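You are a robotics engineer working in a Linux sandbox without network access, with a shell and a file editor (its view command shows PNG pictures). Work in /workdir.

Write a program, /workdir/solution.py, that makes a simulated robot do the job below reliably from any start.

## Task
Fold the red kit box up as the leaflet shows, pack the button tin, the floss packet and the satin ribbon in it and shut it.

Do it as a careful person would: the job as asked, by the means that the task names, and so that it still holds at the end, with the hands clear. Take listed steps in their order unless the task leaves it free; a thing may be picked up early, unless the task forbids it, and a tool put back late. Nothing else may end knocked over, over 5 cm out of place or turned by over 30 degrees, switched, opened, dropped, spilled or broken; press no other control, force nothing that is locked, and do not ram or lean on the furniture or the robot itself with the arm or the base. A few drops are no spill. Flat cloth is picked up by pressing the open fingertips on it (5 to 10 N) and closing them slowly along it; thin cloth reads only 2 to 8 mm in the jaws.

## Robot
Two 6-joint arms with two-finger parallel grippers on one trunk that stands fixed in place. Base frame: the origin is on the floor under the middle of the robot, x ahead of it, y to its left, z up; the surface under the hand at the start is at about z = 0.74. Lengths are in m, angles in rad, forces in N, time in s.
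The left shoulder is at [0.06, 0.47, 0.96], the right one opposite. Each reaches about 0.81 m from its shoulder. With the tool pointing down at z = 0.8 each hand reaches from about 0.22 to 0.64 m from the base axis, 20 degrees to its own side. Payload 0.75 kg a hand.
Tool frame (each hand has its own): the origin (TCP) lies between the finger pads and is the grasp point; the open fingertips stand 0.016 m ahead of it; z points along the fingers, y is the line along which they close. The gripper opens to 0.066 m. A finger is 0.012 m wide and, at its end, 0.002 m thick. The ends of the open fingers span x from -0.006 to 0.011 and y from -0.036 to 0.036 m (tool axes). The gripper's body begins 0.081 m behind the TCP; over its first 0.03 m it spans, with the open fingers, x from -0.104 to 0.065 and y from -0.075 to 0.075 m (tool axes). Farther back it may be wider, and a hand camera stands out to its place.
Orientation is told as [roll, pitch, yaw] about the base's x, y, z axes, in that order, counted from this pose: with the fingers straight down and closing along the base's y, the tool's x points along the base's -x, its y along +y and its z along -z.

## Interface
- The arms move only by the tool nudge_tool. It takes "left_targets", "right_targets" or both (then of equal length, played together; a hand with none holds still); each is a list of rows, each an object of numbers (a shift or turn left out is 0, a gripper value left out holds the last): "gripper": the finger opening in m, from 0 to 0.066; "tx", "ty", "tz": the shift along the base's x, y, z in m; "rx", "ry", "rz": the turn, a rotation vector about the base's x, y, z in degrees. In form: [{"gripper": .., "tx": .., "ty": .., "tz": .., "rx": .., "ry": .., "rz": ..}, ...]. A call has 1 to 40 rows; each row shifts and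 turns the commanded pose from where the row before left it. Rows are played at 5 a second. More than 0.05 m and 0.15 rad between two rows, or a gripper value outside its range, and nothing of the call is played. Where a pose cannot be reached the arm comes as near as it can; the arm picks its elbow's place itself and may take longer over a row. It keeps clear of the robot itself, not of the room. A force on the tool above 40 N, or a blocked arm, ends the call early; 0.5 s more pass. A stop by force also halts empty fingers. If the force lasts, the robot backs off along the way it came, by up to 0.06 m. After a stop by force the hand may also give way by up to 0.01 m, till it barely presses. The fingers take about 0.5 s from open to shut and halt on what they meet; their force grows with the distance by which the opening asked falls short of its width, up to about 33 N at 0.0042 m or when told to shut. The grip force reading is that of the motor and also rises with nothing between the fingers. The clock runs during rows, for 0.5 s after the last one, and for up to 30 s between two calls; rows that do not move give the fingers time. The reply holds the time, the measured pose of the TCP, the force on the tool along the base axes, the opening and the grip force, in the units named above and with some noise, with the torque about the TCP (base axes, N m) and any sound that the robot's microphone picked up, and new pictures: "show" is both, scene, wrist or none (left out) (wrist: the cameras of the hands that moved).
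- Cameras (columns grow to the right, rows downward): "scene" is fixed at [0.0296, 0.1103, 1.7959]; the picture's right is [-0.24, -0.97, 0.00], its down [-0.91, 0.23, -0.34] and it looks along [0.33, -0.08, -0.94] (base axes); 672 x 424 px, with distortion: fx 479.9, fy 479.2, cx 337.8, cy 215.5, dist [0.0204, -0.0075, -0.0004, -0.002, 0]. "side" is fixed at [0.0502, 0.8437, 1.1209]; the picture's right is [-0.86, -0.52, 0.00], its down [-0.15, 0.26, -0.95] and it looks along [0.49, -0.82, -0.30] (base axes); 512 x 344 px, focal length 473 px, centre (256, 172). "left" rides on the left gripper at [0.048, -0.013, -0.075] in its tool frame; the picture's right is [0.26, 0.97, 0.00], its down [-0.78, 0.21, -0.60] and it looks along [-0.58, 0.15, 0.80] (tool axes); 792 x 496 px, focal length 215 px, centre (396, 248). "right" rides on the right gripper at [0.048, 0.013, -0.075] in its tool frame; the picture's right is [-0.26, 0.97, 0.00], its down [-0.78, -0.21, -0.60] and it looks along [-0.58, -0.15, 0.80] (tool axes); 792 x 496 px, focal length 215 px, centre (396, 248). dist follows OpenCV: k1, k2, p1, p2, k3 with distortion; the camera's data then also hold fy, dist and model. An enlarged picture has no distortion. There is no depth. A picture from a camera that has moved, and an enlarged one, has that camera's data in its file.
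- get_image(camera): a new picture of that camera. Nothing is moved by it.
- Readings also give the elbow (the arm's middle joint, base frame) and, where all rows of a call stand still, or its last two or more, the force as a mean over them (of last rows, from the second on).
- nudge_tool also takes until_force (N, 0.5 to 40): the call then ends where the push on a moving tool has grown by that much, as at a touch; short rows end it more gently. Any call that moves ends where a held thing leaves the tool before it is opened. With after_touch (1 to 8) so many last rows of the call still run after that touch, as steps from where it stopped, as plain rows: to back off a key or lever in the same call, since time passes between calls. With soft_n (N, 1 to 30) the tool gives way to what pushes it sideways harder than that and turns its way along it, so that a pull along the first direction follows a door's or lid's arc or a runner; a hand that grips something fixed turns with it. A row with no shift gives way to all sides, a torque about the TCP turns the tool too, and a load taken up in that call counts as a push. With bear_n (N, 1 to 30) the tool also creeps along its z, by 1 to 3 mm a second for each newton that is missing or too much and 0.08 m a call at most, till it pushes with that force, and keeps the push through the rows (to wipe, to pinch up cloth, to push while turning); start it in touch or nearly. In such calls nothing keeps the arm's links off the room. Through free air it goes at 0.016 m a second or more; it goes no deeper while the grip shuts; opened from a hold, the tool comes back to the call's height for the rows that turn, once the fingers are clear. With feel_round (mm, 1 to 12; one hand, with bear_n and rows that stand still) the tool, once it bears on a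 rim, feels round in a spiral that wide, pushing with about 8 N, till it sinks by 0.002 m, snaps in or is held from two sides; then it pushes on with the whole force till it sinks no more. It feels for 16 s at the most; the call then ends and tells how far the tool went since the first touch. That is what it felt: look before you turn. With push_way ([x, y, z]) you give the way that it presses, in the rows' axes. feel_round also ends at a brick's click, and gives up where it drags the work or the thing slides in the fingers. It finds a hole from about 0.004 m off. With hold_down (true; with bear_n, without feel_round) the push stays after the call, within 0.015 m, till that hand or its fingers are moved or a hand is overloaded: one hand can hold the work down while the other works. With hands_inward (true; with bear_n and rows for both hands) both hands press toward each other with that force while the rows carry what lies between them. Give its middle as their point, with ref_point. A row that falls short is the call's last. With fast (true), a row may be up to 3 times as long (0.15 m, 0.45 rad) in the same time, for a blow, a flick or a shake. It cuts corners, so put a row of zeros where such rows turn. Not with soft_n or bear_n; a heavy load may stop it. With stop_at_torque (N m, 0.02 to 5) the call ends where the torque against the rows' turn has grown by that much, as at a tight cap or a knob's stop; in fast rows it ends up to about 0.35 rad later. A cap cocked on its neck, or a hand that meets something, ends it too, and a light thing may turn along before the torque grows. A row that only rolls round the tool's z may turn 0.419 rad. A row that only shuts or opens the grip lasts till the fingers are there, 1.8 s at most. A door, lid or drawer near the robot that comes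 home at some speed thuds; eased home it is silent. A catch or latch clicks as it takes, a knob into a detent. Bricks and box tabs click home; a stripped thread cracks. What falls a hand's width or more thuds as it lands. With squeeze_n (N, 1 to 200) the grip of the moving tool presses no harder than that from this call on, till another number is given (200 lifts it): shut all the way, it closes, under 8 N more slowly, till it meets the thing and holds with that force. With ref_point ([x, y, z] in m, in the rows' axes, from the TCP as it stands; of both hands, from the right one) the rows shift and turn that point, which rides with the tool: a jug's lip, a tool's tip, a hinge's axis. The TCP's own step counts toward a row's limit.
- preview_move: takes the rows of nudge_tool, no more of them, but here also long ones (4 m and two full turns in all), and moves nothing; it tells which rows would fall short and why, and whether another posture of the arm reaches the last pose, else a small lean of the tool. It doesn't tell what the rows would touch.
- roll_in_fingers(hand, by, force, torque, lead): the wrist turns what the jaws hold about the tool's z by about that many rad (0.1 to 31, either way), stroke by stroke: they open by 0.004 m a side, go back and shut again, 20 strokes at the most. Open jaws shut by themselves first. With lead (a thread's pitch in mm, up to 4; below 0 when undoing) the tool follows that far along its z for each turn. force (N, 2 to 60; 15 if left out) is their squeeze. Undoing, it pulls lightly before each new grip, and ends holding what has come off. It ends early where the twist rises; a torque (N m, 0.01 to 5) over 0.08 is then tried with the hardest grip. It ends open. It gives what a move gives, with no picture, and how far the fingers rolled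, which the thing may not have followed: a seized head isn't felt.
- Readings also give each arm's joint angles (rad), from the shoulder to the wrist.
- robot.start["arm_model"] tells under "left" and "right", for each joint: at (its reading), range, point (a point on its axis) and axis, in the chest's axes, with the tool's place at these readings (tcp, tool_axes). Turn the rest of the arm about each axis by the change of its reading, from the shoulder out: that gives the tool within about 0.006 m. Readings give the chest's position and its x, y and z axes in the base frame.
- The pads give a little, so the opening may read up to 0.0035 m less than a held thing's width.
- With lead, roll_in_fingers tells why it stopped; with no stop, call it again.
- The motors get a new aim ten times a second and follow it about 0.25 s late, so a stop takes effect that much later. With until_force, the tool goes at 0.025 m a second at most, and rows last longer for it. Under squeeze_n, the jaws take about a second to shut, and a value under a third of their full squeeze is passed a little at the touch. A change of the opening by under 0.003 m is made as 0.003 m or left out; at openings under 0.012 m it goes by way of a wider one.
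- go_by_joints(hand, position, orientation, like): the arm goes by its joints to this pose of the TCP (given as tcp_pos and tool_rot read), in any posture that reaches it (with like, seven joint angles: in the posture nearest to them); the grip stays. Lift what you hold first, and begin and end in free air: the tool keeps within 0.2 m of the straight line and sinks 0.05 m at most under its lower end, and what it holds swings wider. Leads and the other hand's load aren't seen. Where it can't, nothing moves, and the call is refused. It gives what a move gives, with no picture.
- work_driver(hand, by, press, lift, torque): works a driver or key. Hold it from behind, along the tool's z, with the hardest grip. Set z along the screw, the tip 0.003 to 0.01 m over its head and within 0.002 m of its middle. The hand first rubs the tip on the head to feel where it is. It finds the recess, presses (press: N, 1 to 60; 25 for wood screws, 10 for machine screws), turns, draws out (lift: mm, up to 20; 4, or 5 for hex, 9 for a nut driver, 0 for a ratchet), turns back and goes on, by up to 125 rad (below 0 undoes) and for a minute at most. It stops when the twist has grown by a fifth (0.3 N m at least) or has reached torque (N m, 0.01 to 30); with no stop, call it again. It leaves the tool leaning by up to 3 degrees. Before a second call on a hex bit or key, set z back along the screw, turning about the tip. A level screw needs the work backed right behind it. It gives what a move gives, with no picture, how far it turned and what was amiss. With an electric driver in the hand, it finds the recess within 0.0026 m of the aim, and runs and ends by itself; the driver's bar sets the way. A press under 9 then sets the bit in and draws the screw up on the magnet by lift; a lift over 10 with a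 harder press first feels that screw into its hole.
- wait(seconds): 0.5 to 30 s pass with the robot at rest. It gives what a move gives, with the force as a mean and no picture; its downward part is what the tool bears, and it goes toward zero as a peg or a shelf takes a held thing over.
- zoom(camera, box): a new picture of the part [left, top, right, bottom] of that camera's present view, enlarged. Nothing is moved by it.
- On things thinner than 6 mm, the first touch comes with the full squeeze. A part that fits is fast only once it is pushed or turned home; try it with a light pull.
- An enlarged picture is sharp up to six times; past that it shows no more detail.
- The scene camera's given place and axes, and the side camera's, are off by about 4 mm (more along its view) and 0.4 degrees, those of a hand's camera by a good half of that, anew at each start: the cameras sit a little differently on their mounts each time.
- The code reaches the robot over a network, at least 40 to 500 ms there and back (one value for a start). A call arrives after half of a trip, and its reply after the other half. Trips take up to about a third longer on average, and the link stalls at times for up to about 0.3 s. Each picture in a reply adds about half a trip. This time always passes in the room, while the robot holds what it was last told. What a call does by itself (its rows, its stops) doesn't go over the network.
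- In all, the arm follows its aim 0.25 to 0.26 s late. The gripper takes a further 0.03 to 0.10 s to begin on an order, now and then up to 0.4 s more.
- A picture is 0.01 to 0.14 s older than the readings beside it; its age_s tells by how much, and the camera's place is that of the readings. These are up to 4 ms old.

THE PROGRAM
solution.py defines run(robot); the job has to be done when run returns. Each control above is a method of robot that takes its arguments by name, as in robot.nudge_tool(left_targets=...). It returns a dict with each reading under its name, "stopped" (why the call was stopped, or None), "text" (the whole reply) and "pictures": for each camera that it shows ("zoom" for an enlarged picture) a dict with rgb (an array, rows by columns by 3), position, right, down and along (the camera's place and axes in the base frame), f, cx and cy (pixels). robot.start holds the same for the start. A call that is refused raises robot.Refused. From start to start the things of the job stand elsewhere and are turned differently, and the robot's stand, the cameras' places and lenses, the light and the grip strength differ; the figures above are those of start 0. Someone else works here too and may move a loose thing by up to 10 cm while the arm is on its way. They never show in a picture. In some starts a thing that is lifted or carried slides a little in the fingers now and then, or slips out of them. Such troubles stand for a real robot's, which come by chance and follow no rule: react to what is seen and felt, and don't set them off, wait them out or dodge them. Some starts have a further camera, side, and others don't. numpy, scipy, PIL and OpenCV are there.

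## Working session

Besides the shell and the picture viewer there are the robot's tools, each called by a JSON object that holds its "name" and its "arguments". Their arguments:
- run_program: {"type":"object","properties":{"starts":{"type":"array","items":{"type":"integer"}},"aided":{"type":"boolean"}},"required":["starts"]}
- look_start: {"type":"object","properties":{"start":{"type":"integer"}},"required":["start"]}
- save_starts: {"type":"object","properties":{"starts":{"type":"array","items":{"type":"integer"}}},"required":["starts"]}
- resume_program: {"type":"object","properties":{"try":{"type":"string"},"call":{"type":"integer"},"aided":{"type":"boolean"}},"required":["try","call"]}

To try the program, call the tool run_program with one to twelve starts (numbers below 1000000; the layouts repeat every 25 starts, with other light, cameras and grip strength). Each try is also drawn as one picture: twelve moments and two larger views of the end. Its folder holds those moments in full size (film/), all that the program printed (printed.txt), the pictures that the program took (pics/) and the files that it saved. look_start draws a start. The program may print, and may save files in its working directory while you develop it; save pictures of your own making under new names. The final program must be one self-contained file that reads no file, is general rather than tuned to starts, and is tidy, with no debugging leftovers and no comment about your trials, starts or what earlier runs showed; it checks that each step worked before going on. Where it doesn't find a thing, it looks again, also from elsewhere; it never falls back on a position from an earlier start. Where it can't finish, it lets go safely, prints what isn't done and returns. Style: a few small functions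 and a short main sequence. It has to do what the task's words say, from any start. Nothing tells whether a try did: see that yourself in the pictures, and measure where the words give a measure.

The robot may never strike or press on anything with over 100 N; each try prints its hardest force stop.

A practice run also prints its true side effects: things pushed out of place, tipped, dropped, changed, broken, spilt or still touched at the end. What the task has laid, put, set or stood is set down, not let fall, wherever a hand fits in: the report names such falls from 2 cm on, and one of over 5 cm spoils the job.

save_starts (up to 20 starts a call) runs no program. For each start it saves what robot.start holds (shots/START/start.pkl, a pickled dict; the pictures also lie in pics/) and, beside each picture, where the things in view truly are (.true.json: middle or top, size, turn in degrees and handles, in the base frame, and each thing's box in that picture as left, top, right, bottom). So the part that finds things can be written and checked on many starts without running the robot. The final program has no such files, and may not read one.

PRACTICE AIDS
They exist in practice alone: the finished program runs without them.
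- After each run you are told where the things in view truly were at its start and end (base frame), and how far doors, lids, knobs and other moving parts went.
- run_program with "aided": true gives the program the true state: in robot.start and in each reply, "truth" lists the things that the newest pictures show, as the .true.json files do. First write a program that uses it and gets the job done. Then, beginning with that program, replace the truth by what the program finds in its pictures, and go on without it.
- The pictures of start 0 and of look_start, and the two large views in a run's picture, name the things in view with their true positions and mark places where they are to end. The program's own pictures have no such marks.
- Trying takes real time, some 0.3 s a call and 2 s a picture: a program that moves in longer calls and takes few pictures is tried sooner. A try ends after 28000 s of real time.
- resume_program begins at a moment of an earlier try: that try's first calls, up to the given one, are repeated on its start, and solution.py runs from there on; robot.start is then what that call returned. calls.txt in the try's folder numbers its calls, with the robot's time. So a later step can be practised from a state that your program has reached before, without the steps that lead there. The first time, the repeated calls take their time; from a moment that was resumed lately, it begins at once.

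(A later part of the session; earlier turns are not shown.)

{"name": "run_program", "arguments": {"starts": [53,27,51,52,54,55,56,58,60,61], "aided": true}}

```text
start 53: the program ran to its end; ended at 1323 s after 442 calls; force stops 0; side effects: none; picture: runs/058_start53/film.png
truly, at the start (base frame, m): red kit box middle [0.502, 0.2, 0.741], turned 161.0 degrees; button tin middle [0.6, 0.381, 0.751], turned 104.0 degrees; red kit box inside top [0.501, 0.199, 0.742], turned 161.0 degrees; floss packet middle [0.718, 0.427, 0.749], turned -29.0 degrees; satin ribbon middle [0.455, -0.302, 0.749], turned -123.0 degrees; red kit box right front ear middle [0.437, 0.34, 0.741], turned to -0.0 degrees (shut 90.0, open 0.0); red kit box right side middle [0.4, 0.235, 0.741], turned to -0.0 degrees (shut 90.0, open 0.0); red kit box front wall middle [0.537, 0.305, 0.741], turned to -0.0 degrees (shut 90.0, open 0.0); red kit box wall top middle [0.547, 0.332, 0.741], turned to -0.0 degrees (shut 90.0, open 0.0); red kit box inner wall middle [0.556, 0.358, 0.741], turned to -0.0 degrees (shut 90.0, open 0.0); red kit box right back ear middle [0.365, 0.13, 0.741], turned to 0.0 degrees (shut 90.0, open 0.0); red kit box right lid wing middle [0.337, 0.022, 0.741], turned to 0.0 degrees (shut 90.0, open 0.0); red kit box back wall middle [0.466, 0.095, 0.741], turned to -0.0 degrees (shut 90.0, open 0.0); red kit box left front ear middle [0.639, 0.271, 0.741], turned to -0.0 degrees (shut 90.0, open 0.0); red kit box left side middle [0.603, 0.165, 0.741], turned to 0.0 degrees (shut 90.0, open 0.0); red kit box lid middle [0.431, -0.006, 0.741], turned to 0.0 degrees (shut 90.0, open 0.0)
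truly, at the end (base frame, m): red kit box middle [0.397, 0.007, 0.741], turned -179.0 degrees; button tin middle [0.423, 0.039, 0.751], turned 91.0 degrees; red kit box inside top [0.397, 0.006, 0.742], turned -179.0 degrees; floss packet middle [0.364, 0.029, 0.751], turned -88.0 degrees; satin ribbon middle [0.413, -0.035, 0.751], turned 148.0 degrees; corner post middle [0.42, -0.8, 0.793], turned -90.0 degrees; red kit box wall top middle [0.395, 0.089, 0.793], turned to 95.5 degrees (shut 90.0, open 0.0); red kit box right front ear middle [0.344, 0.088, 0.767], turned to 89.6 degrees (shut 90.0, open 0.0)
truly, parts that move: red kit box right front ear turns from 90 (shut) to 0 (open) degrees: -0 at the start, -27.7 to 132.9 on the way, 89.6 at the end; red kit box right side turns from 90 (shut) to 0 (open) degrees: -0 at the start, -0 to 149.2 on the way, 89.8 at the end; red kit box front wall turns from 90 (shut) to 0 (open) degrees: -0 at the start, -0 to 90.5 on the way, 89.5 at the end; red kit box wall top turns from 90 (shut) to 0 (open) degrees: -0 at the start, -0 to 113.5 on the way, 95.5 at the end; red kit box inner wall turns from 90 (shut) to 0 (open) degrees: -0 at the start, -0.2 to 91.9 on the way, 83.7 at the end; red kit box right back ear turns from 90 (shut) to 0 (open) degrees: 0 at the start, -27.7 to 166.6 on the way, 97.6 at the end; red kit box right lid wing turns from 90 (shut) to 0 (open) degrees: 0 at the start, 0 to 159.4 on the way, 94.9 at the end; red kit box back wall turns from 90 (shut) to 0 (open) degrees: -0 at the start, -0.2 to 90.6 on the way, 88.5 at the end

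start 27: the program ran to its end; ended at 1139 s after 398 calls; force stops 0; side effects: none; picture: runs/058_start27/film.png
truly, at the start (base frame, m): red kit box middle [0.369, 0.084, 0.741], turned 161.0 degrees; button tin middle [0.514, 0.343, 0.749], turned -37.0 degrees; red kit box inside top [0.369, 0.083, 0.742], turned 161.0 degrees; floss packet middle [0.376, 0.35, 0.749], turned -64.0 degrees; satin ribbon middle [0.601, -0.417, 0.749], turned -30.0 degrees; red kit box front wall middle [0.406, 0.189, 0.741], turned to -0.0 degrees (shut 90.0, open 0.0); red kit box wall top middle [0.415, 0.216, 0.741], turned to -0.0 degrees (shut 90.0, open 0.0); red kit box right front ear middle [0.305, 0.225, 0.741], turned to -0.0 degrees (shut 90.0, open 0.0); red kit box inner wall middle [0.424, 0.242, 0.741], turned to -0.0 degrees (shut 90.0, open 0.0); red kit box lid middle [0.298, -0.121, 0.741], turned to -0.0 degrees (shut 90.0, open 0.0); red kit box right side middle [0.268, 0.119, 0.741], turned to -0.0 degrees (shut 90.0, open 0.0); red kit box back wall middle [0.333, -0.02, 0.741], turned to -0.0 degrees (shut 90.0, open 0.0); red kit box right lid wing middle [0.204, -0.093, 0.741], turned to 0.0 degrees (shut 90.0, open 0.0); red kit box right back ear middle [0.232, 0.015, 0.741], turned to 0.0 degrees (shut 90.0, open 0.0); red kit box left front ear middle [0.507, 0.155, 0.741], turned to -0.0 degrees (shut 90.0, open 0.0); red kit box left lid wing middle [0.389, -0.157, 0.741], turned to 0.0 degrees (shut 90.0, open 0.0)
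truly, at the end (base frame, m): red kit box middle [0.407, 0.006, 0.741], turned 180.0 degrees; button tin middle [0.433, 0.037, 0.751], turned -91.0 degrees; red kit box inside top [0.407, 0.005, 0.742], turned 180.0 degrees; floss packet middle [0.377, 0.024, 0.751], turned -90.0 degrees; satin ribbon middle [0.42, -0.036, 0.751], turned 61.0 degrees; corner post middle [0.37, -0.85, 0.793], turned -90.0 degrees; red kit box right front ear middle [0.355, 0.089, 0.767], turned to 89.6 degrees (shut 90.0, open 0.0); red kit box wall top middle [0.407, 0.089, 0.793], turned to 95.9 degrees (shut 90.0, open 0.0)
truly, parts that move: red kit box front wall turns from 90 (shut) to 0 (open) degrees: -0 at the start, -0 to 90.5 on the way, 89.5 at the end; red kit box wall top turns from 90 (shut) to 0 (open) degrees: -0 at the start, -0 to 111.3 on the way, 95.9 at the end; red kit box right front ear turns from 90 (shut) to 0 (open) degrees: -0 at the start, -27.7 to 134.7 on the way, 89.6 at the end; red kit box inner wall turns from 90 (shut) to 0 (open) degrees: -0 at the start, -0 to 92.1 on the way, 83.3 at the end; red kit box lid turns from 90 (shut) to 0 (open) degrees: -0 at the start, -1 to 93.5 on the way, 93.5 at the end; red kit box right side turns from 90 (shut) to 0 (open) degrees: -0 at the start, -0 to 150.1 on the way, 89.7 at the end; red kit box back wall turns from 90 (shut) to 0 (open) degrees: -0 at the start, -0.4 to 90.6 on the way, 87.8 at the end; red kit box right lid wing turns from 90 (shut) to 0 (open) degrees: 0 at the start, 0 to 157.9 on the way, 93.9 at the end

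start 51: the program ran to its end; ended at 1313 s after 451 calls; force stops 0; side effects: none; picture: runs/058_start51/film.png
truly, at the start (base frame, m): red kit box middle [0.461, 0.03, 0.741], turned -174.0 degrees; button tin middle [0.603, 0.357, 0.749], turned 53.0 degrees; red kit box inside top [0.461, 0.029, 0.742], turned -174.0 degrees; floss packet middle [0.401, 0.294, 0.749], turned -65.0 degrees; satin ribbon middle [0.402, -0.429, 0.749], turned -56.0 degrees; red kit box inner wall middle [0.444, 0.196, 0.741], turned to -0.0 degrees (shut 90.0, open 0.0); red kit box right front ear middle [0.343, 0.13, 0.741], turned to -0.0 degrees (shut 90.0, open 0.0); red kit box wall top middle [0.447, 0.169, 0.741], turned to -0.0 degrees (shut 90.0, open 0.0); red kit box front wall middle [0.45, 0.14, 0.741], turned to -0.0 degrees (shut 90.0, open 0.0); red kit box right side middle [0.355, 0.019, 0.741], turned to -0.0 degrees (shut 90.0, open 0.0); red kit box left front ear middle [0.556, 0.152, 0.741], turned to -0.0 degrees (shut 90.0, open 0.0); red kit box right back ear middle [0.367, -0.09, 0.741], turned to 0.0 degrees (shut 90.0, open 0.0); red kit box right lid wing middle [0.387, -0.2, 0.741], turned to 0.0 degrees (shut 90.0, open 0.0); red kit box left side middle [0.568, 0.041, 0.741], turned to -0.0 degrees (shut 90.0, open 0.0); red kit box back wall middle [0.473, -0.08, 0.741], turned to -0.0 degrees (shut 90.0, open 0.0); red kit box lid middle [0.484, -0.186, 0.741], turned to 0.0 degrees (shut 90.0, open 0.0)
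truly, at the end (base frame, m): red kit box middle [0.405, 0.003, 0.741], turned -180.0 degrees; button tin middle [0.433, 0.034, 0.751], turned 91.0 degrees; red kit box inside top [0.405, 0.002, 0.742], turned -180.0 degrees; floss packet middle [0.375, 0.024, 0.751], turned 90.0 degrees; satin ribbon middle [0.418, -0.038, 0.751], turned 32.0 degrees; red kit box wall top middle [0.404, 0.086, 0.793], turned to 95.3 degrees (shut 90.0, open 0.0); red kit box right front ear middle [0.352, 0.085, 0.767], turned to 89.6 degrees (shut 90.0, open 0.0)
truly, parts that move: red kit box inner wall turns from 90 (shut) to 0 (open) degrees: -0 at the start, -0.1 to 92.3 on the way, 83.9 at the end; red kit box right front ear turns from 90 (shut) to 0 (open) degrees: -0 at the start, -20.7 to 131.5 on the way, 89.6 at the end; red kit box wall top turns from 90 (shut) to 0 (open) degrees: -0 at the start, -0 to 102.6 on the way, 95.3 at the end; red kit box front wall turns from 90 (shut) to 0 (open) degrees: -0 at the start, -0 to 90.5 on the way, 89.5 at the end; red kit box right side turns from 90 (shut) to 0 (open) degrees: -0 at the start, -0 to 146.5 on the way, 89.7 at the end; red kit box left front ear turns from 90 (shut) to 0 (open) degrees: -0 at the start, -5.8 to 130.6 on the way, 89.6 at the end; red kit box right back ear turns from 90 (shut) to 0 (open) degrees: 0 at the start, -20.7 to 164.7 on the way, 97.5 at the end; red kit box right lid wing turns from 90 (shut) to 0 (open) degrees: 0 at the start, 0 to 158.6 on the way, 94.3 at the end

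start 52: the program ran to its end; ended at 1239 s after 402 calls; force stops 0; side effects: none; picture: runs/058_start52/film.png
truly, at the start (base frame, m): red kit box middle [0.369, 0.084, 0.741], turned 161.0 degrees; button tin middle [0.514, 0.343, 0.749], turned -37.0 degrees; red kit box inside top [0.369, 0.083, 0.742], turned 161.0 degrees; floss packet middle [0.376, 0.35, 0.749], turned -64.0 degrees; satin ribbon middle [0.601, -0.417, 0.749], turned -30.0 degrees; red kit box inner wall middle [0.424, 0.242, 0.741], turned to -0.0 degrees (shut 90.0, open 0.0); red kit box wall top middle [0.415, 0.216, 0.741], turned to -0.0 degrees (shut 90.0, open 0.0); red kit box front wall middle [0.406, 0.189, 0.741], turned to -0.0 degrees (shut 90.0, open 0.0); red kit box lid middle [0.298, -0.121, 0.741], turned to -0.0 degrees (shut 90.0, open 0.0); red kit box right front ear middle [0.305, 0.225, 0.741], turned to -0.0 degrees (shut 90.0, open 0.0); red kit box back wall middle [0.333, -0.02, 0.741], turned to -0.0 degrees (shut 90.0, open 0.0); red kit box right lid wing middle [0.204, -0.093, 0.741], turned to 0.0 degrees (shut 90.0, open 0.0); red kit box right back ear middle [0.232, 0.015, 0.741], turned to 0.0 degrees (shut 90.0, open 0.0); red kit box left front ear middle [0.507, 0.155, 0.741], turned to -0.0 degrees (shut 90.0, open 0.0); red kit box left lid wing middle [0.389, -0.157, 0.741], turned to 0.0 degrees (shut 90.0, open 0.0); red kit box lid flap middle [0.264, -0.218, 0.741], turned to 0.0 degrees (shut 90.0, open 0.0)
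truly, at the end (base frame, m): red kit box middle [0.403, 0.002, 0.741], turned -179.0 degrees; button tin middle [0.43, 0.034, 0.751], turned -90.0 degrees; red kit box inside top [0.404, 0.001, 0.742], turned -179.0 degrees; floss packet middle [0.372, 0.021, 0.751], turned -89.0 degrees; satin ribbon middle [0.418, -0.043, 0.751], turned -118.0 degrees; corner post middle [0.37, -0.85, 0.793], turned -90.0 degrees; red kit box wall top middle [0.402, 0.085, 0.793], turned to 94.4 degrees (shut 90.0, open 0.0)
truly, parts that move: red kit box inner wall turns from 90 (shut) to 0 (open) degrees: -0 at the start, -0.1 to 102.7 on the way, 84.8 at the end; red kit box wall top turns from 90 (shut) to 0 (open) degrees: -0 at the start, -0 to 107.9 on the way, 94.4 at the end; red kit box front wall turns from 90 (shut) to 0 (open) degrees: -0 at the start, -0 to 90.5 on the way, 89.5 at the end; red kit box lid turns from 90 (shut) to 0 (open) degrees: -0 at the start, -1 to 92.6 on the way, 92.6 at the end; red kit box right front ear turns from 90 (shut) to 0 (open) degrees: -0 at the start, -27.7 to 132.5 on the way, 89.6 at the end; red kit box back wall turns from 90 (shut) to 0 (open) degrees: -0 at the start, -0.2 to 90.6 on the way, 88.6 at the end; red kit box right lid wing turns from 90 (shut) to 0 (open) degrees: 0 at the start, 0 to 157.1 on the way, 93.4 at the end; red kit box right back ear turns from 90 (shut) to 0 (open) degrees: 0 at the start, -27.7 to 163.5 on the way, 96.8 at the end

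start 54: the program ran to its end; ended at 1172 s after 418 calls; force stops 0; side effects: none; picture: runs/058_start54/film.png
truly, at the start (base frame, m): red kit box middle [0.46, 0.158, 0.741], turned 160.0 degrees; button tin middle [0.624, 0.293, 0.75], turned 162.0 degrees; red kit box inside top [0.46, 0.156, 0.742], turned 160.0 degrees; floss packet middle [0.367, 0.383, 0.749], turned 165.0 degrees; satin ribbon middle [0.441, -0.322, 0.749], turned 167.0 degrees; red kit box lid middle [0.384, -0.047, 0.741], turned to 0.0 degrees (shut 90.0, open 0.0); red kit box right lid wing middle [0.291, -0.016, 0.741], turned to 0.0 degrees (shut 90.0, open 0.0); red kit box right front ear middle [0.399, 0.299, 0.741], turned to -0.0 degrees (shut 90.0, open 0.0); red kit box back wall middle [0.421, 0.054, 0.741], turned to -0.0 degrees (shut 90.0, open 0.0); red kit box inner wall middle [0.518, 0.314, 0.741], turned to 0.0 degrees (shut 90.0, open 0.0); red kit box lid flap middle [0.348, -0.143, 0.741], turned to 0.0 degrees (shut 90.0, open 0.0); red kit box wall top middle [0.508, 0.288, 0.741], turned to 0.0 degrees (shut 90.0, open 0.0); red kit box right back ear middle [0.322, 0.092, 0.741], turned to 0.0 degrees (shut 90.0, open 0.0); red kit box left lid wing middle [0.475, -0.084, 0.741], turned to 0.0 degrees (shut 90.0, open 0.0); red kit box front wall middle [0.499, 0.261, 0.741], turned to -0.0 degrees (shut 90.0, open 0.0); red kit box left back ear middle [0.522, 0.017, 0.741], turned to 0.0 degrees (shut 90.0, open 0.0)
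truly, at the end (base frame, m): red kit box middle [0.403, 0.003, 0.741], turned -179.0 degrees; button tin middle [0.429, 0.034, 0.751], turned -89.0 degrees; red kit box inside top [0.403, 0.002, 0.742], turned -179.0 degrees; floss packet middle [0.373, 0.02, 0.751], turned 91.0 degrees; satin ribbon middle [0.419, -0.037, 0.751], turned -102.0 degrees; corner post middle [0.37, -0.85, 0.793], turned -90.0 degrees; red kit box wall top middle [0.402, 0.086, 0.793], turned to 94.9 degrees (shut 90.0, open 0.0); red kit box right front ear middle [0.35, 0.085, 0.767], turned to 89.6 degrees (shut 90.0, open 0.0)
truly, parts that move: red kit box lid turns from 90 (shut) to 0 (open) degrees: 0 at the start, -1 to 93.1 on the way, 93.1 at the end; red kit box right lid wing turns from 90 (shut) to 0 (open) degrees: 0 at the start, 0 to 159.6 on the way, 94.9 at the end; red kit box right front ear turns from 90 (shut) to 0 (open) degrees: -0 at the start, -27.7 to 132.1 on the way, 89.6 at the end; red kit box back wall turns from 90 (shut) to 0 (open) degrees: -0 at the start, -0.2 to 90.6 on the way, 88.4 at the end; red kit box inner wall turns from 90 (shut) to 0 (open) degrees: 0 at the start, -0.2 to 103 on the way, 84.3 at the end; red kit box lid flap turns from 90 (shut) to 0 (open) degrees: 0 at the start, 0 to 124.1 on the way, 86.8 at the end; red kit box wall top turns from 90 (shut) to 0 (open) degrees: 0 at the start, 0 to 108.9 on the way, 94.9 at the end; red kit box right back ear turns from 90 (shut) to 0 (open) degrees: 0 at the start, -27.7 to 164.8 on the way, 96.5 at the end

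start 55: the program ran to its end; ended at 1137 s after 414 calls; force stops 0; side effects: none; picture: runs/058_start55/film.png
truly, at the start (base frame, m): red kit box middle [0.452, 0.09, 0.741], turned 4.0 degrees; button tin middle [0.322, 0.495, 0.749], turned 65.0 degrees; red kit box inside top [0.452, 0.091, 0.742], turned 4.0 degrees; floss packet middle [0.47, 0.531, 0.749], turned 169.0 degrees; satin ribbon middle [0.466, -0.221, 0.749], turned 75.0 degrees; corner post middle [0.32, -0.75, 0.793], turned -90.0 degrees; door panel middle [0.436, -0.775, 0.793], turned -90.0 degrees; red kit box lid flap middle [0.428, 0.41, 0.741], turned to 0.0 degrees (shut 90.0, open 0.0); window panel middle [0.544, -0.775, 0.793], turned -90.0 degrees; red kit box left lid wing middle [0.338, 0.304, 0.741], turned to 0.0 degrees (shut 90.0, open 0.0); corner post middle [0.32, -0.81, 0.793], turned -90.0 degrees; red kit box lid middle [0.436, 0.307, 0.741], turned to 0.0 degrees (shut 90.0, open 0.0); red kit box right lid wing middle [0.534, 0.318, 0.741], turned to 0.0 degrees (shut 90.0, open 0.0); corner post middle [0.32, -0.87, 0.793], turned -90.0 degrees; window panel middle [0.436, -0.895, 0.793], turned -90.0 degrees; red kit box left back ear middle [0.338, 0.192, 0.741], turned to 0.0 degrees (shut 90.0, open 0.0)
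truly, at the end (base frame, m): red kit box middle [0.402, -0.009, 0.741], turned -1.0 degrees; button tin middle [0.429, 0.021, 0.751], turned 90.0 degrees; red kit box inside top [0.402, -0.007, 0.742], turned -1.0 degrees; floss packet middle [0.372, 0.014, 0.751], turned 88.0 degrees; satin ribbon middle [0.416, -0.049, 0.751], turned 164.0 degrees; corner post middle [0.32, -0.75, 0.793], turned -90.0 degrees; corner post middle [0.32, -0.81, 0.793], turned -90.0 degrees; door panel middle [0.436, -0.775, 0.793], turned -90.0 degrees; red kit box wall top middle [0.401, -0.091, 0.793], turned to 91.5 degrees (shut 90.0, open 0.0); red kit box left front ear middle [0.349, -0.09, 0.767], turned to 89.6 degrees (shut 90.0, open 0.0); corner post middle [0.32, -0.87, 0.793], turned -90.0 degrees
truly, parts that move: red kit box lid flap turns from 90 (shut) to 0 (open) degrees: 0 at the start, 0 to 126 on the way, 86.6 at the end; red kit box left lid wing turns from 90 (shut) to 0 (open) degrees: 0 at the start, 0 to 160 on the way, 95.2 at the end; red kit box lid turns from 90 (shut) to 0 (open) degrees: 0 at the start, -1.1 to 93.4 on the way, 93.4 at the end; red kit box right lid wing turns from 90 (shut) to 0 (open) degrees: 0 at the start, 0 to 156.8 on the way, 93.1 at the end; red kit box left back ear turns from 90 (shut) to 0 (open) degrees: 0 at the start, -27.1 to 165.1 on the way, 96.1 at the end; red kit box back wall turns from 90 (shut) to 0 (open) degrees: -0 at the start, -0.2 to 90.6 on the way, 88.4 at the end; red kit box right back ear turns from 90 (shut) to 0 (open) degrees: 0 at the start, -8.5 to 166.2 on the way, 96.1 at the end; red kit box left side turns from 90 (shut) to 0 (open) degrees: -0 at the start, -0 to 148.7 on the way, 89.6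 at the end

start 56: the program ran to its end; ended at 1221 s after 448 calls; force stops 0; side effects: none; picture: runs/058_start56/film.png
truly, at the start (base frame, m): red kit box middle [0.443, -0.066, 0.741], turned 5.0 degrees; button tin middle [0.654, 0.322, 0.749], turned 73.0 degrees; red kit box inside top [0.442, -0.065, 0.742], turned 5.0 degrees; floss packet middle [0.349, 0.343, 0.749], turned 29.0 degrees; satin ribbon middle [0.47, -0.402, 0.749], turned 156.0 degrees; red kit box left lid wing middle [0.326, 0.146, 0.741], turned to 0.0 degrees (shut 90.0, open 0.0); red kit box lid flap middle [0.416, 0.253, 0.741], turned to 0.0 degrees (shut 90.0, open 0.0); red kit box lid middle [0.424, 0.151, 0.741], turned to 0.0 degrees (shut 90.0, open 0.0); red kit box left side middle [0.336, -0.075, 0.741], turned to -0.0 degrees (shut 90.0, open 0.0); red kit box right lid wing middle [0.522, 0.163, 0.741], turned to 0.0 degrees (shut 90.0, open 0.0); red kit box left front ear middle [0.346, -0.187, 0.741], turned to -0.0 degrees (shut 90.0, open 0.0); red kit box left back ear middle [0.327, 0.034, 0.741], turned to 0.0 degrees (shut 90.0, open 0.0); red kit box back wall middle [0.433, 0.044, 0.741], turned to -0.0 degrees (shut 90.0, open 0.0); red kit box front wall middle [0.452, -0.177, 0.741], turned to -0.0 degrees (shut 90.0, open 0.0); red kit box wall top middle [0.454, -0.205, 0.741], turned to -0.0 degrees (shut 90.0, open 0.0); red kit box inner wall middle [0.457, -0.233, 0.741], turned to -0.0 degrees (shut 90.0, open 0.0)
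truly, at the end (base frame, m): red kit box middle [0.391, 0.004, 0.741], turned 0.0 degrees; button tin middle [0.421, 0.036, 0.751], turned 90.0 degrees; red kit box inside top [0.391, 0.006, 0.742], turned 0.0 degrees; floss packet middle [0.36, 0.025, 0.751], turned 91.0 degrees; satin ribbon middle [0.405, -0.041, 0.751], turned 64.0 degrees; red kit box left back ear middle [0.337, 0.083, 0.767], turned to 97.7 degrees (shut 90.0, open 0.0)
truly, parts that move: red kit box left lid wing turns from 90 (shut) to 0 (open) degrees: 0 at the start, 0 to 158.1 on the way, 94 at the end; red kit box lid flap turns from 90 (shut) to 0 (open) degrees: 0 at the start, 0 to 130 on the way, 86.7 at the end; red kit box lid turns from 90 (shut) to 0 (open) degrees: 0 at the start, -1.1 to 93.3 on the way, 93.3 at the end; red kit box left side turns from 90 (shut) to 0 (open) degrees: -0 at the start, -0 to 149.4 on the way, 89.9 at the end; red kit box right lid wing turns from 90 (shut) to 0 (open) degrees: 0 at the start, 0 to 154.2 on the way, 91.5 at the end; red kit box left front ear turns from 90 (shut) to 0 (open) degrees: -0 at the start, -27.7 to 131.3 on the way, 89.6 at the end; red kit box left back ear turns from 90 (shut) to 0 (open) degrees: 0 at the start, -27.7 to 166.4 on the way, 97.7 at the end; red kit box back wall turns from 90 (shut) to 0 (open) degrees: -0 at the start, -0.5 to 90.6 on the way, 88.5 at the end

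start 58: the program ran to its end; ended at 1305 s after 440 calls; force stops 0; side effects: none; picture: runs/058_start58/film.png
truly, at the start (base frame, m): red kit box middle [0.357, 0.119, 0.741], turned -40.0 degrees; button tin middle [0.32, 0.353, 0.749], turned 16.0 degrees; red kit box inside top [0.358, 0.12, 0.742], turned -40.0 degrees; floss packet middle [0.385, 0.513, 0.749], turned -75.0 degrees; satin ribbon middle [0.573, -0.221, 0.749], turned 169.0 degrees; red kit box right front ear middle [0.367, -0.035, 0.741], turned to -0.0 degrees (shut 90.0, open 0.0); red kit box front wall middle [0.286, 0.034, 0.741], turned to -0.0 degrees (shut 90.0, open 0.0); red kit box wall top middle [0.268, 0.013, 0.741], turned to -0.0 degrees (shut 90.0, open 0.0); red kit box inner wall middle [0.25, -0.009, 0.741], turned to -0.0 degrees (shut 90.0, open 0.0); red kit box right side middle [0.439, 0.05, 0.741], turned to -0.0 degrees (shut 90.0, open 0.0); red kit box left lid wing middle [0.425, 0.352, 0.741], turned to 0.0 degrees (shut 90.0, open 0.0); red kit box left front ear middle [0.204, 0.102, 0.741], turned to -0.0 degrees (shut 90.0, open 0.0); red kit box left back ear middle [0.346, 0.272, 0.741], turned to 0.0 degrees (shut 90.0, open 0.0); red kit box lid middle [0.497, 0.286, 0.741], turned to 0.0 degrees (shut 90.0, open 0.0); red kit box left side middle [0.275, 0.188, 0.741], turned to -0.0 degrees (shut 90.0, open 0.0); red kit box lid flap middle [0.563, 0.364, 0.741], turned to 0.0 degrees (shut 90.0, open 0.0)
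truly, at the end (base frame, m): red kit box middle [0.4, -0.009, 0.741], turned -2.0 degrees; button tin middle [0.431, 0.023, 0.751], turned 89.0 degrees; red kit box inside top [0.4, -0.008, 0.742], turned -2.0 degrees; floss packet middle [0.369, 0.01, 0.751], turned -91.0 degrees; satin ribbon middle [0.413, -0.052, 0.751], turned -102.0 degrees; corner post middle [0.32, -0.75, 0.793], turned -90.0 degrees; corner post middle [0.32, -0.81, 0.793], turned -90.0 degrees; door panel middle [0.436, -0.775, 0.793], turned -90.0 degrees; corner post middle [0.32, -0.87, 0.793], turned -90.0 degrees; red kit box wall top middle [0.397, -0.091, 0.793], turned to 96.3 degrees (shut 90.0, open 0.0); red kit box left front ear middle [0.345, -0.09, 0.767], turned to 89.6 degrees (shut 90.0, open 0.0)
truly, parts that move: red kit box right front ear turns from 90 (shut) to 0 (open) degrees: -0 at the start, -6.3 to 133.4 on the way, 89.6 at the end; red kit box front wall turns from 90 (shut) to 0 (open) degrees: -0 at the start, -0 to 90.5 on the way, 89.5 at the end; red kit box wall top turns from 90 (shut) to 0 (open) degrees: -0 at the start, -0 to 113.4 on the way, 96.3 at the end; red kit box inner wall turns from 90 (shut) to 0 (open) degrees: -0 at the start, -0.1 to 92 on the way, 82.8 at the end; red kit box right side turns from 90 (shut) to 0 (open) degrees: -0 at the start, -0 to 140.7 on the way, 89.8 at the end; red kit box left lid wing turns from 90 (shut) to 0 (open) degrees: 0 at the start, 0 to 153.2 on the way, 91 at the end; red kit box left front ear turns from 90 (shut) to 0 (open) degrees: -0 at the start, -27.7 to 132.6 on the way, 89.6 at the end; red kit box left back ear turns from 90 (shut) to 0 (open) degrees: 0 at the start, -27.7 to 163.5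 on the way, 96.8 at the end

start 60: the program ran to its end; ended at 1184 s after 427 calls; force stops 0; side effects: none; picture: runs/058_start60/film.png
truly, at the start (base frame, m): red kit box middle [0.483, 0.045, 0.741], turned -174.0 degrees; button tin middle [0.686, 0.218, 0.749], turned -99.0 degrees; red kit box inside top [0.483, 0.044, 0.742], turned -174.0 degrees; floss packet middle [0.6, 0.321, 0.749], turned -133.0 degrees; satin ribbon middle [0.487, -0.374, 0.749], turned -15.0 degrees; red kit box right back ear middle [0.389, -0.076, 0.741], turned to 0.0 degrees (shut 90.0, open 0.0); red kit box right front ear middle [0.364, 0.144, 0.741], turned to -0.0 degrees (shut 90.0, open 0.0); red kit box right lid wing middle [0.41, -0.186, 0.741], turned to 0.0 degrees (shut 90.0, open 0.0); red kit box inner wall middle [0.464, 0.211, 0.741], turned to -0.0 degrees (shut 90.0, open 0.0); red kit box wall top middle [0.467, 0.184, 0.741], turned to -0.0 degrees (shut 90.0, open 0.0); red kit box front wall middle [0.47, 0.155, 0.741], turned to -0.0 degrees (shut 90.0, open 0.0); red kit box right side middle [0.376, 0.033, 0.741], turned to -0.0 degrees (shut 90.0, open 0.0); red kit box back wall middle [0.495, -0.065, 0.741], turned to -0.0 degrees (shut 90.0, open 0.0); red kit box lid middle [0.507, -0.171, 0.741], turned to 0.0 degrees (shut 90.0, open 0.0); red kit box left front ear middle [0.576, 0.168, 0.741], turned to -0.0 degrees (shut 90.0, open 0.0); red kit box lid flap middle [0.519, -0.273, 0.741], turned to 0.0 degrees (shut 90.0, open 0.0)
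truly, at the end (base frame, m): red kit box middle [0.405, 0.007, 0.741], turned -180.0 degrees; button tin middle [0.431, 0.039, 0.751], turned -90.0 degrees; red kit box inside top [0.405, 0.006, 0.742], turned -180.0 degrees; floss packet middle [0.372, 0.031, 0.751], turned -90.0 degrees; satin ribbon middle [0.425, -0.039, 0.751], turned 75.0 degrees; red kit box right front ear middle [0.353, 0.089, 0.767], turned to 89.6 degrees (shut 90.0, open 0.0); red kit box wall top middle [0.404, 0.09, 0.793], turned to 95.2 degrees (shut 90.0, open 0.0)
truly, parts that move: red kit box right back ear turns from 90 (shut) to 0 (open) degrees: 0 at the start, -20.4 to 164.8 on the way, 97.1 at the end; red kit box right front ear turns from 90 (shut) to 0 (open) degrees: -0 at the start, -20.4 to 132.8 on the way, 89.6 at the end; red kit box right lid wing turns from 90 (shut) to 0 (open) degrees: 0 at the start, 0 to 158.4 on the way, 94.1 at the end; red kit box inner wall turns from 90 (shut) to 0 (open) degrees: -0 at the start, -0.1 to 93.3 on the way, 84 at the end; red kit box wall top turns from 90 (shut) to 0 (open) degrees: -0 at the start, -0 to 110.5 on the way, 95.2 at the end; red kit box front wall turns from 90 (shut) to 0 (open) degrees: -0 at the start, -0 to 90.5 on the way, 89.5 at the end; red kit box right side turns from 90 (shut) to 0 (open) degrees: -0 at the start, -0 to 146.4 on the way, 90.3 at the end; red kit box back wall turns from 90 (shut) to 0 (open) degrees: -0 at the start, -0.1 to 90.6 on the way, 88.4 at the end

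start 61: the program ran to its end; ended at 1228 s after 405 calls; force stops 0; side effects: none; picture: runs/058_start61/film.png
truly, at the start (base frame, m): red kit box middle [0.436, 0.205, 0.741], turned 169.0 degrees; button tin middle [0.302, 0.509, 0.749], turned -132.0 degrees; red kit box inside top [0.435, 0.204, 0.742], turned 169.0 degrees; floss packet middle [0.311, 0.43, 0.749], turned 3.0 degrees; satin ribbon middle [0.435, -0.315, 0.749], turned -163.0 degrees; red kit box lid middle [0.393, -0.008, 0.741], turned to 0.0 degrees (shut 90.0, open 0.0); red kit box right lid wing middle [0.296, 0.007, 0.741], turned to 0.0 degrees (shut 90.0, open 0.0); red kit box back wall middle [0.414, 0.096, 0.741], turned to -0.0 degrees (shut 90.0, open 0.0); red kit box lid flap middle [0.372, -0.109, 0.741], turned to 0.0 degrees (shut 90.0, open 0.0); red kit box right back ear middle [0.309, 0.118, 0.741], turned to 0.0 degrees (shut 90.0, open 0.0); red kit box left lid wing middle [0.488, -0.032, 0.741], turned to 0.0 degrees (shut 90.0, open 0.0); red kit box right front ear middle [0.353, 0.335, 0.741], turned to -0.0 degrees (shut 90.0, open 0.0); red kit box inner wall middle [0.469, 0.369, 0.741], turned to -0.0 degrees (shut 90.0, open 0.0); red kit box left back ear middle [0.519, 0.076, 0.741], turned to 0.0 degrees (shut 90.0, open 0.0); red kit box wall top middle [0.463, 0.341, 0.741], turned to -0.0 degrees (shut 90.0, open 0.0); red kit box front wall middle [0.458, 0.314, 0.741], turned to -0.0 degrees (shut 90.0, open 0.0)
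truly, at the end (base frame, m): red kit box middle [0.402, 0.011, 0.741], turned -179.0 degrees; button tin middle [0.43, 0.038, 0.751], turned -89.0 degrees; red kit box inside top [0.402, 0.01, 0.742], turned -179.0 degrees; floss packet middle [0.371, 0.03, 0.751], turned 91.0 degrees; satin ribbon middle [0.419, -0.03, 0.751], turned 108.0 degrees; corner post middle [0.32, -0.75, 0.793], turned -90.0 degrees; corner post middle [0.32, -0.81, 0.793], turned -90.0 degrees; door panel middle [0.436, -0.775, 0.793], turned -90.0 degrees; red kit box right front ear middle [0.349, 0.092, 0.767], turned to 89.6 degrees (shut 90.0, open 0.0); corner post middle [0.32, -0.87, 0.793], turned -90.0 degrees; red kit box wall top middle [0.401, 0.093, 0.793], turned to 94.0 degrees (shut 90.0, open 0.0); window panel middle [0.544, -0.775, 0.793], turned -90.0 degrees
truly, parts that move: red kit box lid turns from 90 (shut) to 0 (open) degrees: 0 at the start, -1 to 92.5 on the way, 92.5 at the end; red kit box right lid wing turns from 90 (shut) to 0 (open) degrees: 0 at the start, 0 to 159.1 on the way, 94.7 at the end; red kit box back wall turns from 90 (shut) to 0 (open) degrees: -0 at the start, -0.2 to 90.6 on the way, 88.4 at the end; red kit box lid flap turns from 90 (shut) to 0 (open) degrees: 0 at the start, 0 to 124.9 on the way, 87.5 at the end; red kit box right back ear turns from 90 (shut) to 0 (open) degrees: 0 at the start, -24.1 to 165.1 on the way, 96.9 at the end; red kit box left lid wing turns from 90 (shut) to 0 (open) degrees: 0 at the start, 0 to 150.9 on the way, 89.5 at the end; red kit box right front ear turns from 90 (shut) to 0 (open) degrees: -0 at the start, -24.1 to 133.2 on the way, 89.6 at the end; red kit box inner wall turns from 90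 (shut) to 0 (open) degrees: -0 at the start, -0.1 to 92.3 on the way, 85.2 at the end
```

```bash
cd /workdir; python3 dev/b.py 058 | sed 's/{END.*//' | cut -c1-1100; grep -h "^END" runs/058_*/printed.txt
```

```text
##### 058_start27
cal#27: (10, (1.1)) side 1 (363,86,-18.8)  | near#57: #31:packet-none-search . -1/0 8/9 90/89 | far#82: -1/0 6/8 84/83 | ears#102: -2/-1 73/74 -14/-13 72/72 | hem#132: 5/0 1/1 26/24 76/72 | front#149: 3/0 22/20(e5) 47/48(e4) | lock#182: clicks 88/90 | fear#193: -1/-1 100/99 | near_ear#213: -14/-13 100/99 | fwing#238: 1/0 9/9 92/92 | nwing#268: 1/0 -0/0 7/8 94/94 | flap#290: 1/0 1/0 28/27 63/63 | back#321: 18/18 33/34 | tin#336: . . . . | floss#351: . . . . | ribbon#367: . . . . | shut#391: back 92/33 lid 86/94 | 
##### 058_start51
cal#27: (10, (3.0)) side 1 (457,36,6.4)  | near#69: . . . . -1/0 9/6(e2) 88/87 | far#94: -1/0 7/8 85/83 | ears#114: -1/-1 74/75 -9/-8 72/71 | hem#162: 7/0 13/0 11/0 3/0 1/2 23/22 72/69 | front#179: 4/0 21/19(e4) 47/48(e3) | lock#232: {#200 F front 49/51 inner 73/67 (397,-22,-0.9) ERR [-1.6 -2.9] -0.1} clicks 88/90 | fear#243: -2/-1 100/99 | near_ear#263: -8/-8 99/98 | fwing#288: 2/0 9/10 90/90 | nwing#313: 2/0 15/14 95/94 | flap#335: 1/2 29/30 63/64 | back#366: 17/18 33/34 | tin#382: . . . . | floss#397: . . . . | ribbon#420: . #402:ribbon-none-close_in . . . . . | shut#444: back 95/33 lid 82/92 | 
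##### 058_start52
cal#27: (10, (1.0)) side 1 (363,86,-18.8)  | near#51: -1/0 9/10 90/89 | far#91: -1/0 -0/0 -0/0 0/0 7/10 83/83 | ears#111: -1/-1 74/75 -14/-13 74/73 | hem#141: 3/0 3/2 27/24 75/72 | front#158: 4/0 22/20(e4) 47/49(e4) | lock#191: clicks 88/90 | fear#202: -1/-1 101/100 | near_ear#222: -12/-13 98/98 | fwing#247: 2/0 11/10 91/92 | nwing#272: 1/0 7/9 94/94 | flap#294: -1/0 2/0 27/27 64/64 | back#325: 18/18 33/34 | tin#340: . . . . | floss#355: . . . . | ribbon#371: . . . . | shut#395: back 94/34 lid 84/93 | 
##### 058_start53
cal#27: (10, (1.5)) side 1 (506,197,-18.9)  | near#69: . . . . 1/0 9/8 89/88 | far#94: 6/8 84/84 | ears#114: -2/-1 73/74 -13/-12 75/74 | hem#159: 3/0 1/0 1/0 1/0 2/1 25/23 80/76 | front#171: 7/0 49/47 | lock#204: clicks 89/90 | fear#215: -1/-1 97/99 | near_ear#235: -12/-12 98/99 | fwing#260: -2/0 10/10 89/89 | nwing#290: -1/0 4/0 18/17 97/95 | flap#317: -4/0 -2/-0 5/7 33/35 64/64 | back#348: 18/19 33/34 | tin#364: . . . . | floss#396: . . . . . . . . | ribbon#411: . . . . | shut#435: back 95/34 lid 84/93 | 
##### 058_start54
cal#27: (9, (0.9)) side 1 (457,156,-20.4)  | near#69: . . . . 10/8 89/89 | far#94: -1/0 8/9 86/85 | ears#114: -2/-1 74/74 -14/-13 73/73 | hem#159: 2/0 1/0 1/0 1/0 2/1 28/25 76/73 | front#171: 8/0 46/46 | lock#204: clicks 89/90 | fear#215: -1/-1 99/98 | near_ear#235: -14/-13 100/98 | fwing#260: 1/0 7/10 91/91 | nwing#285: 1/0 12/13 96/95 | flap#302: 13/13 61/62 | back#333: 19/19 34/34 | tin#357: . . . . . . | floss#372: . . . . | ribbon#387: . . . . | shut#411: back 94/34 lid 85/93 | 
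##### 058_start55
cal#27: (10, (0.8)) side -1 (453,90,4.3)  | near#69: . . . . 9/9 89/88 | far#94: 7/9 84/84 | ears#114: -1/-1 74/75 -14/-12 76/76 | hem#159: 5/0 1/0 1/0 1/0 1/0 15/14 77/77 | front#176: -2/0 18/19 47/48 | lock#209: clicks 88/90 | fear#220: -1/-1 100/99 | near_ear#240: -12/-12 99/98 | fwing#265: 10/10 93/93 | nwing#290: 11/10 96/95 | flap#307: 27/26 62/62 | back#338: 17/18 34/34 | tin#353: . . . . | floss#368: . . . . | ribbon#383: . . . . | shut#407: back 76/33 lid 102/93 | 
##### 058_start56
cal#27: (10, (1.2)) side -1 (445,-68,4.4)  | near#89: . . . . -0/0 1/0(e3) -1/0 1/1 25/26 88/88 | far#114: 10/9 83/83 | ears#134: -1/-1 76/75 -15/-13 76/76 | hem#164: -1/0 2/2 26/23 79/74 | front#181: 2/0 22/19 49/46 | lock#214: clicks 90/90 | fear#225: -1/-1 98/98 | near_ear#245: -13/-13 99/99 | fwing#270: 10/10 92/92 | nwing#300: 1/0 2/0 8/7 95/94 | flap#322: -1/0 0/0 9/9 62/63 | back#361: 17/18 34/34 | tin#385: . . . . . . | floss#400: . . . . | ribbon#417: . . . . . | shut#441: back 96/34 lid 82/93 | 
##### 058_start58
cal#27: (10, (2.3)) side -1 (355,120,-39.4)  | near#77: . . . . 6/7 90/89 | far#102: 9/9 83/83 | ears#122: -1/-1 76/77 -14/-13 75/75 | hem#167: 3/0 1/0 0/0 1/0 2/1 25/22 81/76 | front#184: 2/0 23/19 50/49 | lock#217: clicks 89/90 | fear#228: 0/-1 100/99 | near_ear#248: -13/-13 98/98 | fwing#273: 10/10 87/87 | nwing#303: -1/0 -5/8(e4) 34/33(e4) 92/91 | flap#325: 1/-0 27/27 64/63 | back#356: 19/19 34/34 | tin#371: . . {#365 L (399,-1,0.5) ERR [1. 6.4] 0.9 a=0.67} . . | floss#386: . . . . | ribbon#402: . . . . | shut#433: back 73/34 lid 102/91 back 76/34 lid 101/94 | 
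##### 058_start60
cal#27: (10, (1.3)) side 1 (479,41,6.2)  | near#69: . . . . 9/8 87/87 | far#94: 8/9 84/84 | ears#114: -2/-1 74/74 -9/-8 74/73 | hem#159: 5/0 1/0 1/0 0/0 1/1 26/24 77/74 | front#171: 6/0 47/46 | lock#204: clicks 89/90 | fear#215: 0/-1 98/99 | near_ear#235: -7/-8 98/98 | fwing#260: 8/10 90/91 | nwing#285: 10/10 96/94 | flap#302: -3/0 8/9 62/62 | back#333: 17/18 33/34 | tin#365: . . . . . . . . | floss#381: . . . . | ribbon#396: . . . . | shut#420: back 94/32 lid 84/94 | 
##### 058_start61
cal#27: (10, (1.8)) side 1 (436,201,-11.6)  | near#75: #31:tin-none-search . . . . . -1/0 9/9 88/88 | far#100: 8/8 84/83 | ears#120: -2/-1 74/74 -11/-10 73/73 | hem#150: 1/0 2/1 25/22 77/74 | front#162: 8/0 46/47 | lock#195: clicks 89/90 | fear#206: -1/-1 99/98 | near_ear#226: -11/-10 101/98 | fwing#251: -1/0 8/10 90/90 | nwing#276: -0/1 21/22 96/95 | flap#298: -1/0 -0/-0 8/8 63/62 | back#329: 18/19 34/34(e2) | tin#344: . . . . | floss#359: . . . . | ribbon#374: . . . . | shut#398: back 94/34 lid 84/92 | 
END (402,8,0.1) front=90 rim=96 inner=179 back=33 lid=94 flap=86 fs=90 ffe=90 fbe=98 fw=92 ns=90 nfe=90 nbe=99 nw=94 t=1139
END (401,8,0.8) front=90 rim=95 inner=179 back=33 lid=92 flap=88 fs=90 ffe=90 fbe=98 fw=90 ns=90 nfe=90 nbe=98 nw=94 t=1312
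END (398,4,1.1) front=90 rim=94 inner=179 back=34 lid=93 flap=87 fs=90 ffe=90 fbe=99 fw=91 ns=90 nfe=90 nbe=97 nw=93 t=1238
END (400,5,1.3) front=90 rim=96 inner=179 back=34 lid=93 flap=87 fs=90 ffe=90 fbe=98 fw=89 ns=90 nfe=90 nbe=99 nw=95 t=1322
END (400,2,0.6) front=90 rim=95 inner=179 back=34 lid=93 flap=87 fs=90 ffe=90 fbe=97 fw=90 ns=90 nfe=90 nbe=98 nw=95 t=1172
END (403,-9,-1.0) front=90 rim=92 inner=179 back=33 lid=93 flap=87 fs=90 ffe=90 fbe=98 fw=93 ns=90 nfe=90 nbe=98 nw=95 t=1137
END (394,2,-0.3) front=90 rim=95 inner=179 back=34 lid=93 flap=87 fs=90 ffe=90 fbe=97 fw=92 ns=90 nfe=90 nbe=98 nw=94 t=1220
END (399,-7,-1.5) front=90 rim=96 inner=179 back=34 lid=94 flap=86 fs=90 ffe=90 fbe=98 fw=88 ns=90 nfe=90 nbe=97 nw=91 t=1304
END (401,3,0.3) front=90 rim=95 inner=179 back=32 lid=94 flap=86 fs=90 ffe=90 fbe=98 fw=90 ns=90 nfe=90 nbe=98 nw=94 t=1183
END (402,7,0.6) front=90 rim=94 inner=179 back=34 lid=92 flap=88 fs=90 ffe=90 fbe=98 fw=90 ns=90 nfe=90 nbe=98 nw=95 t=1228
```

View /workdir/runs/058_start58/film.png

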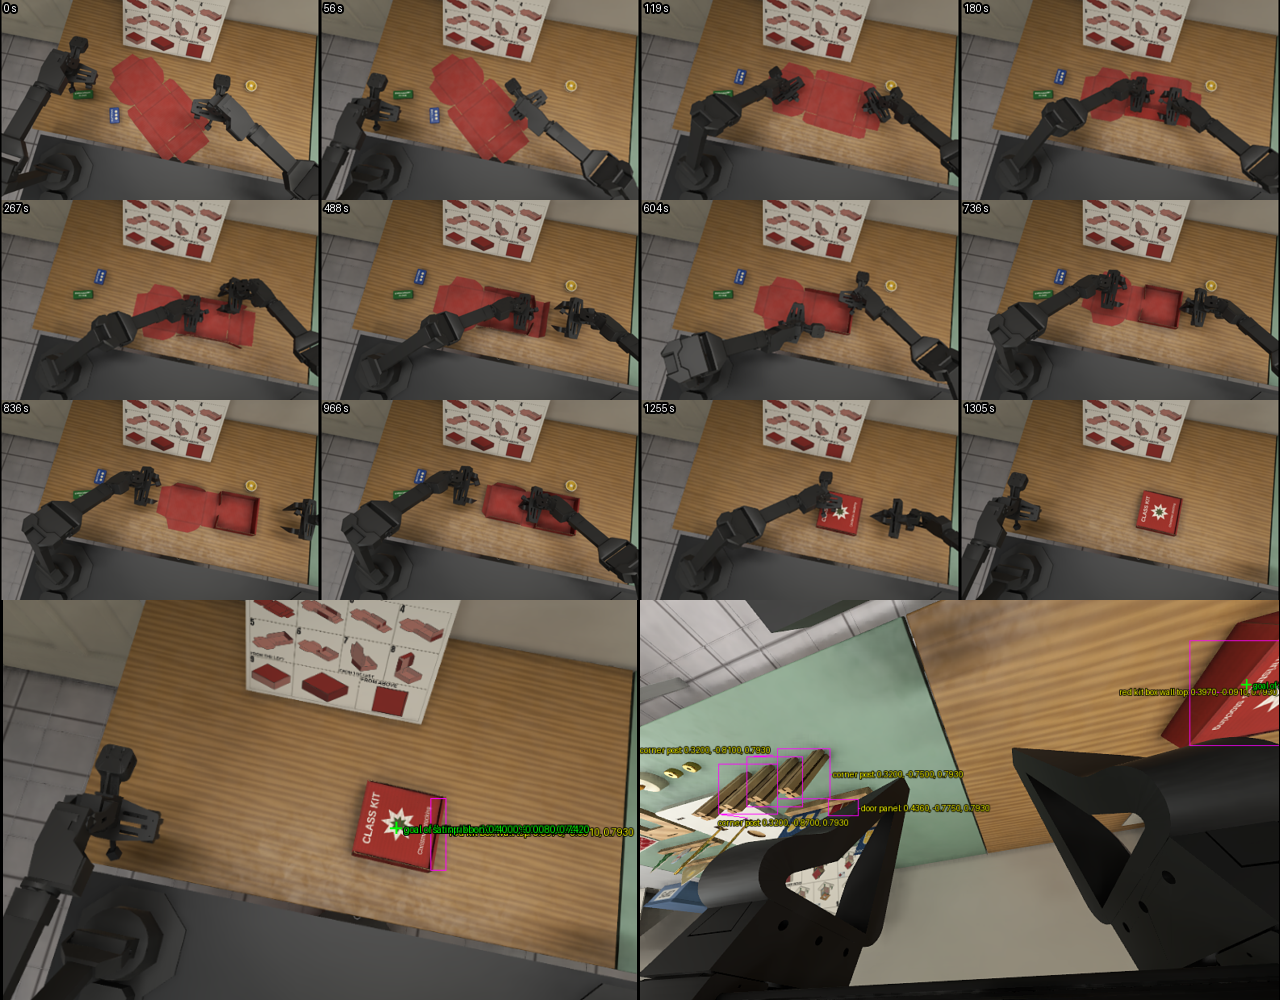

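```bash
cd /workdir; cat src/[a-y]_*.py > solution.py; python3 -c "
import ast;s=open('solution.py').read();ast.parse(s);print(len(s.splitlines()))"; grep -n "truth\|open(\|pickle\|print(" solution.py; grep -n "#" solution.py | cut -c1-140
```

```text
1627
1614:            print("Trouble:", trouble)
1622:            print("Not done:", ", ".join(title for title, _, _ in STEPS[number:]))
1625:        print("The box is folded, packed and shut.")
23:# ---------------------------------------------------------------- geometry
67:# -------------------------------------------------------------------- arms
270:# ----------------------------------------------------------------- the box
271:# Box axes: x toward the far side, y toward the front wall, z up, origin in the
272:# middle of the base. With the lid on the left, that frame is a mirror image.
367:# ------------------------------------------------------------------ vision
585:# The table as seen from above: rows run along x and columns along y.
694:# ------------------------------------------------- looking and calibrating
861:# ----------------------------------------------------------------- folding
1244:# --------------------------------------------------------------- the items
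1247:WORK_AREAS = [(595, -320, 165), (535, -395, 275)]  # far limit, limit on the lid's side, limit on the front's
1455:# ---------------------------------------------------------------- shutting
1541:# ----------------------------------------------------------- the whole job
1543:# Each step, with the place of the base (x, and y toward the front wall) at which the hands can do it.
```

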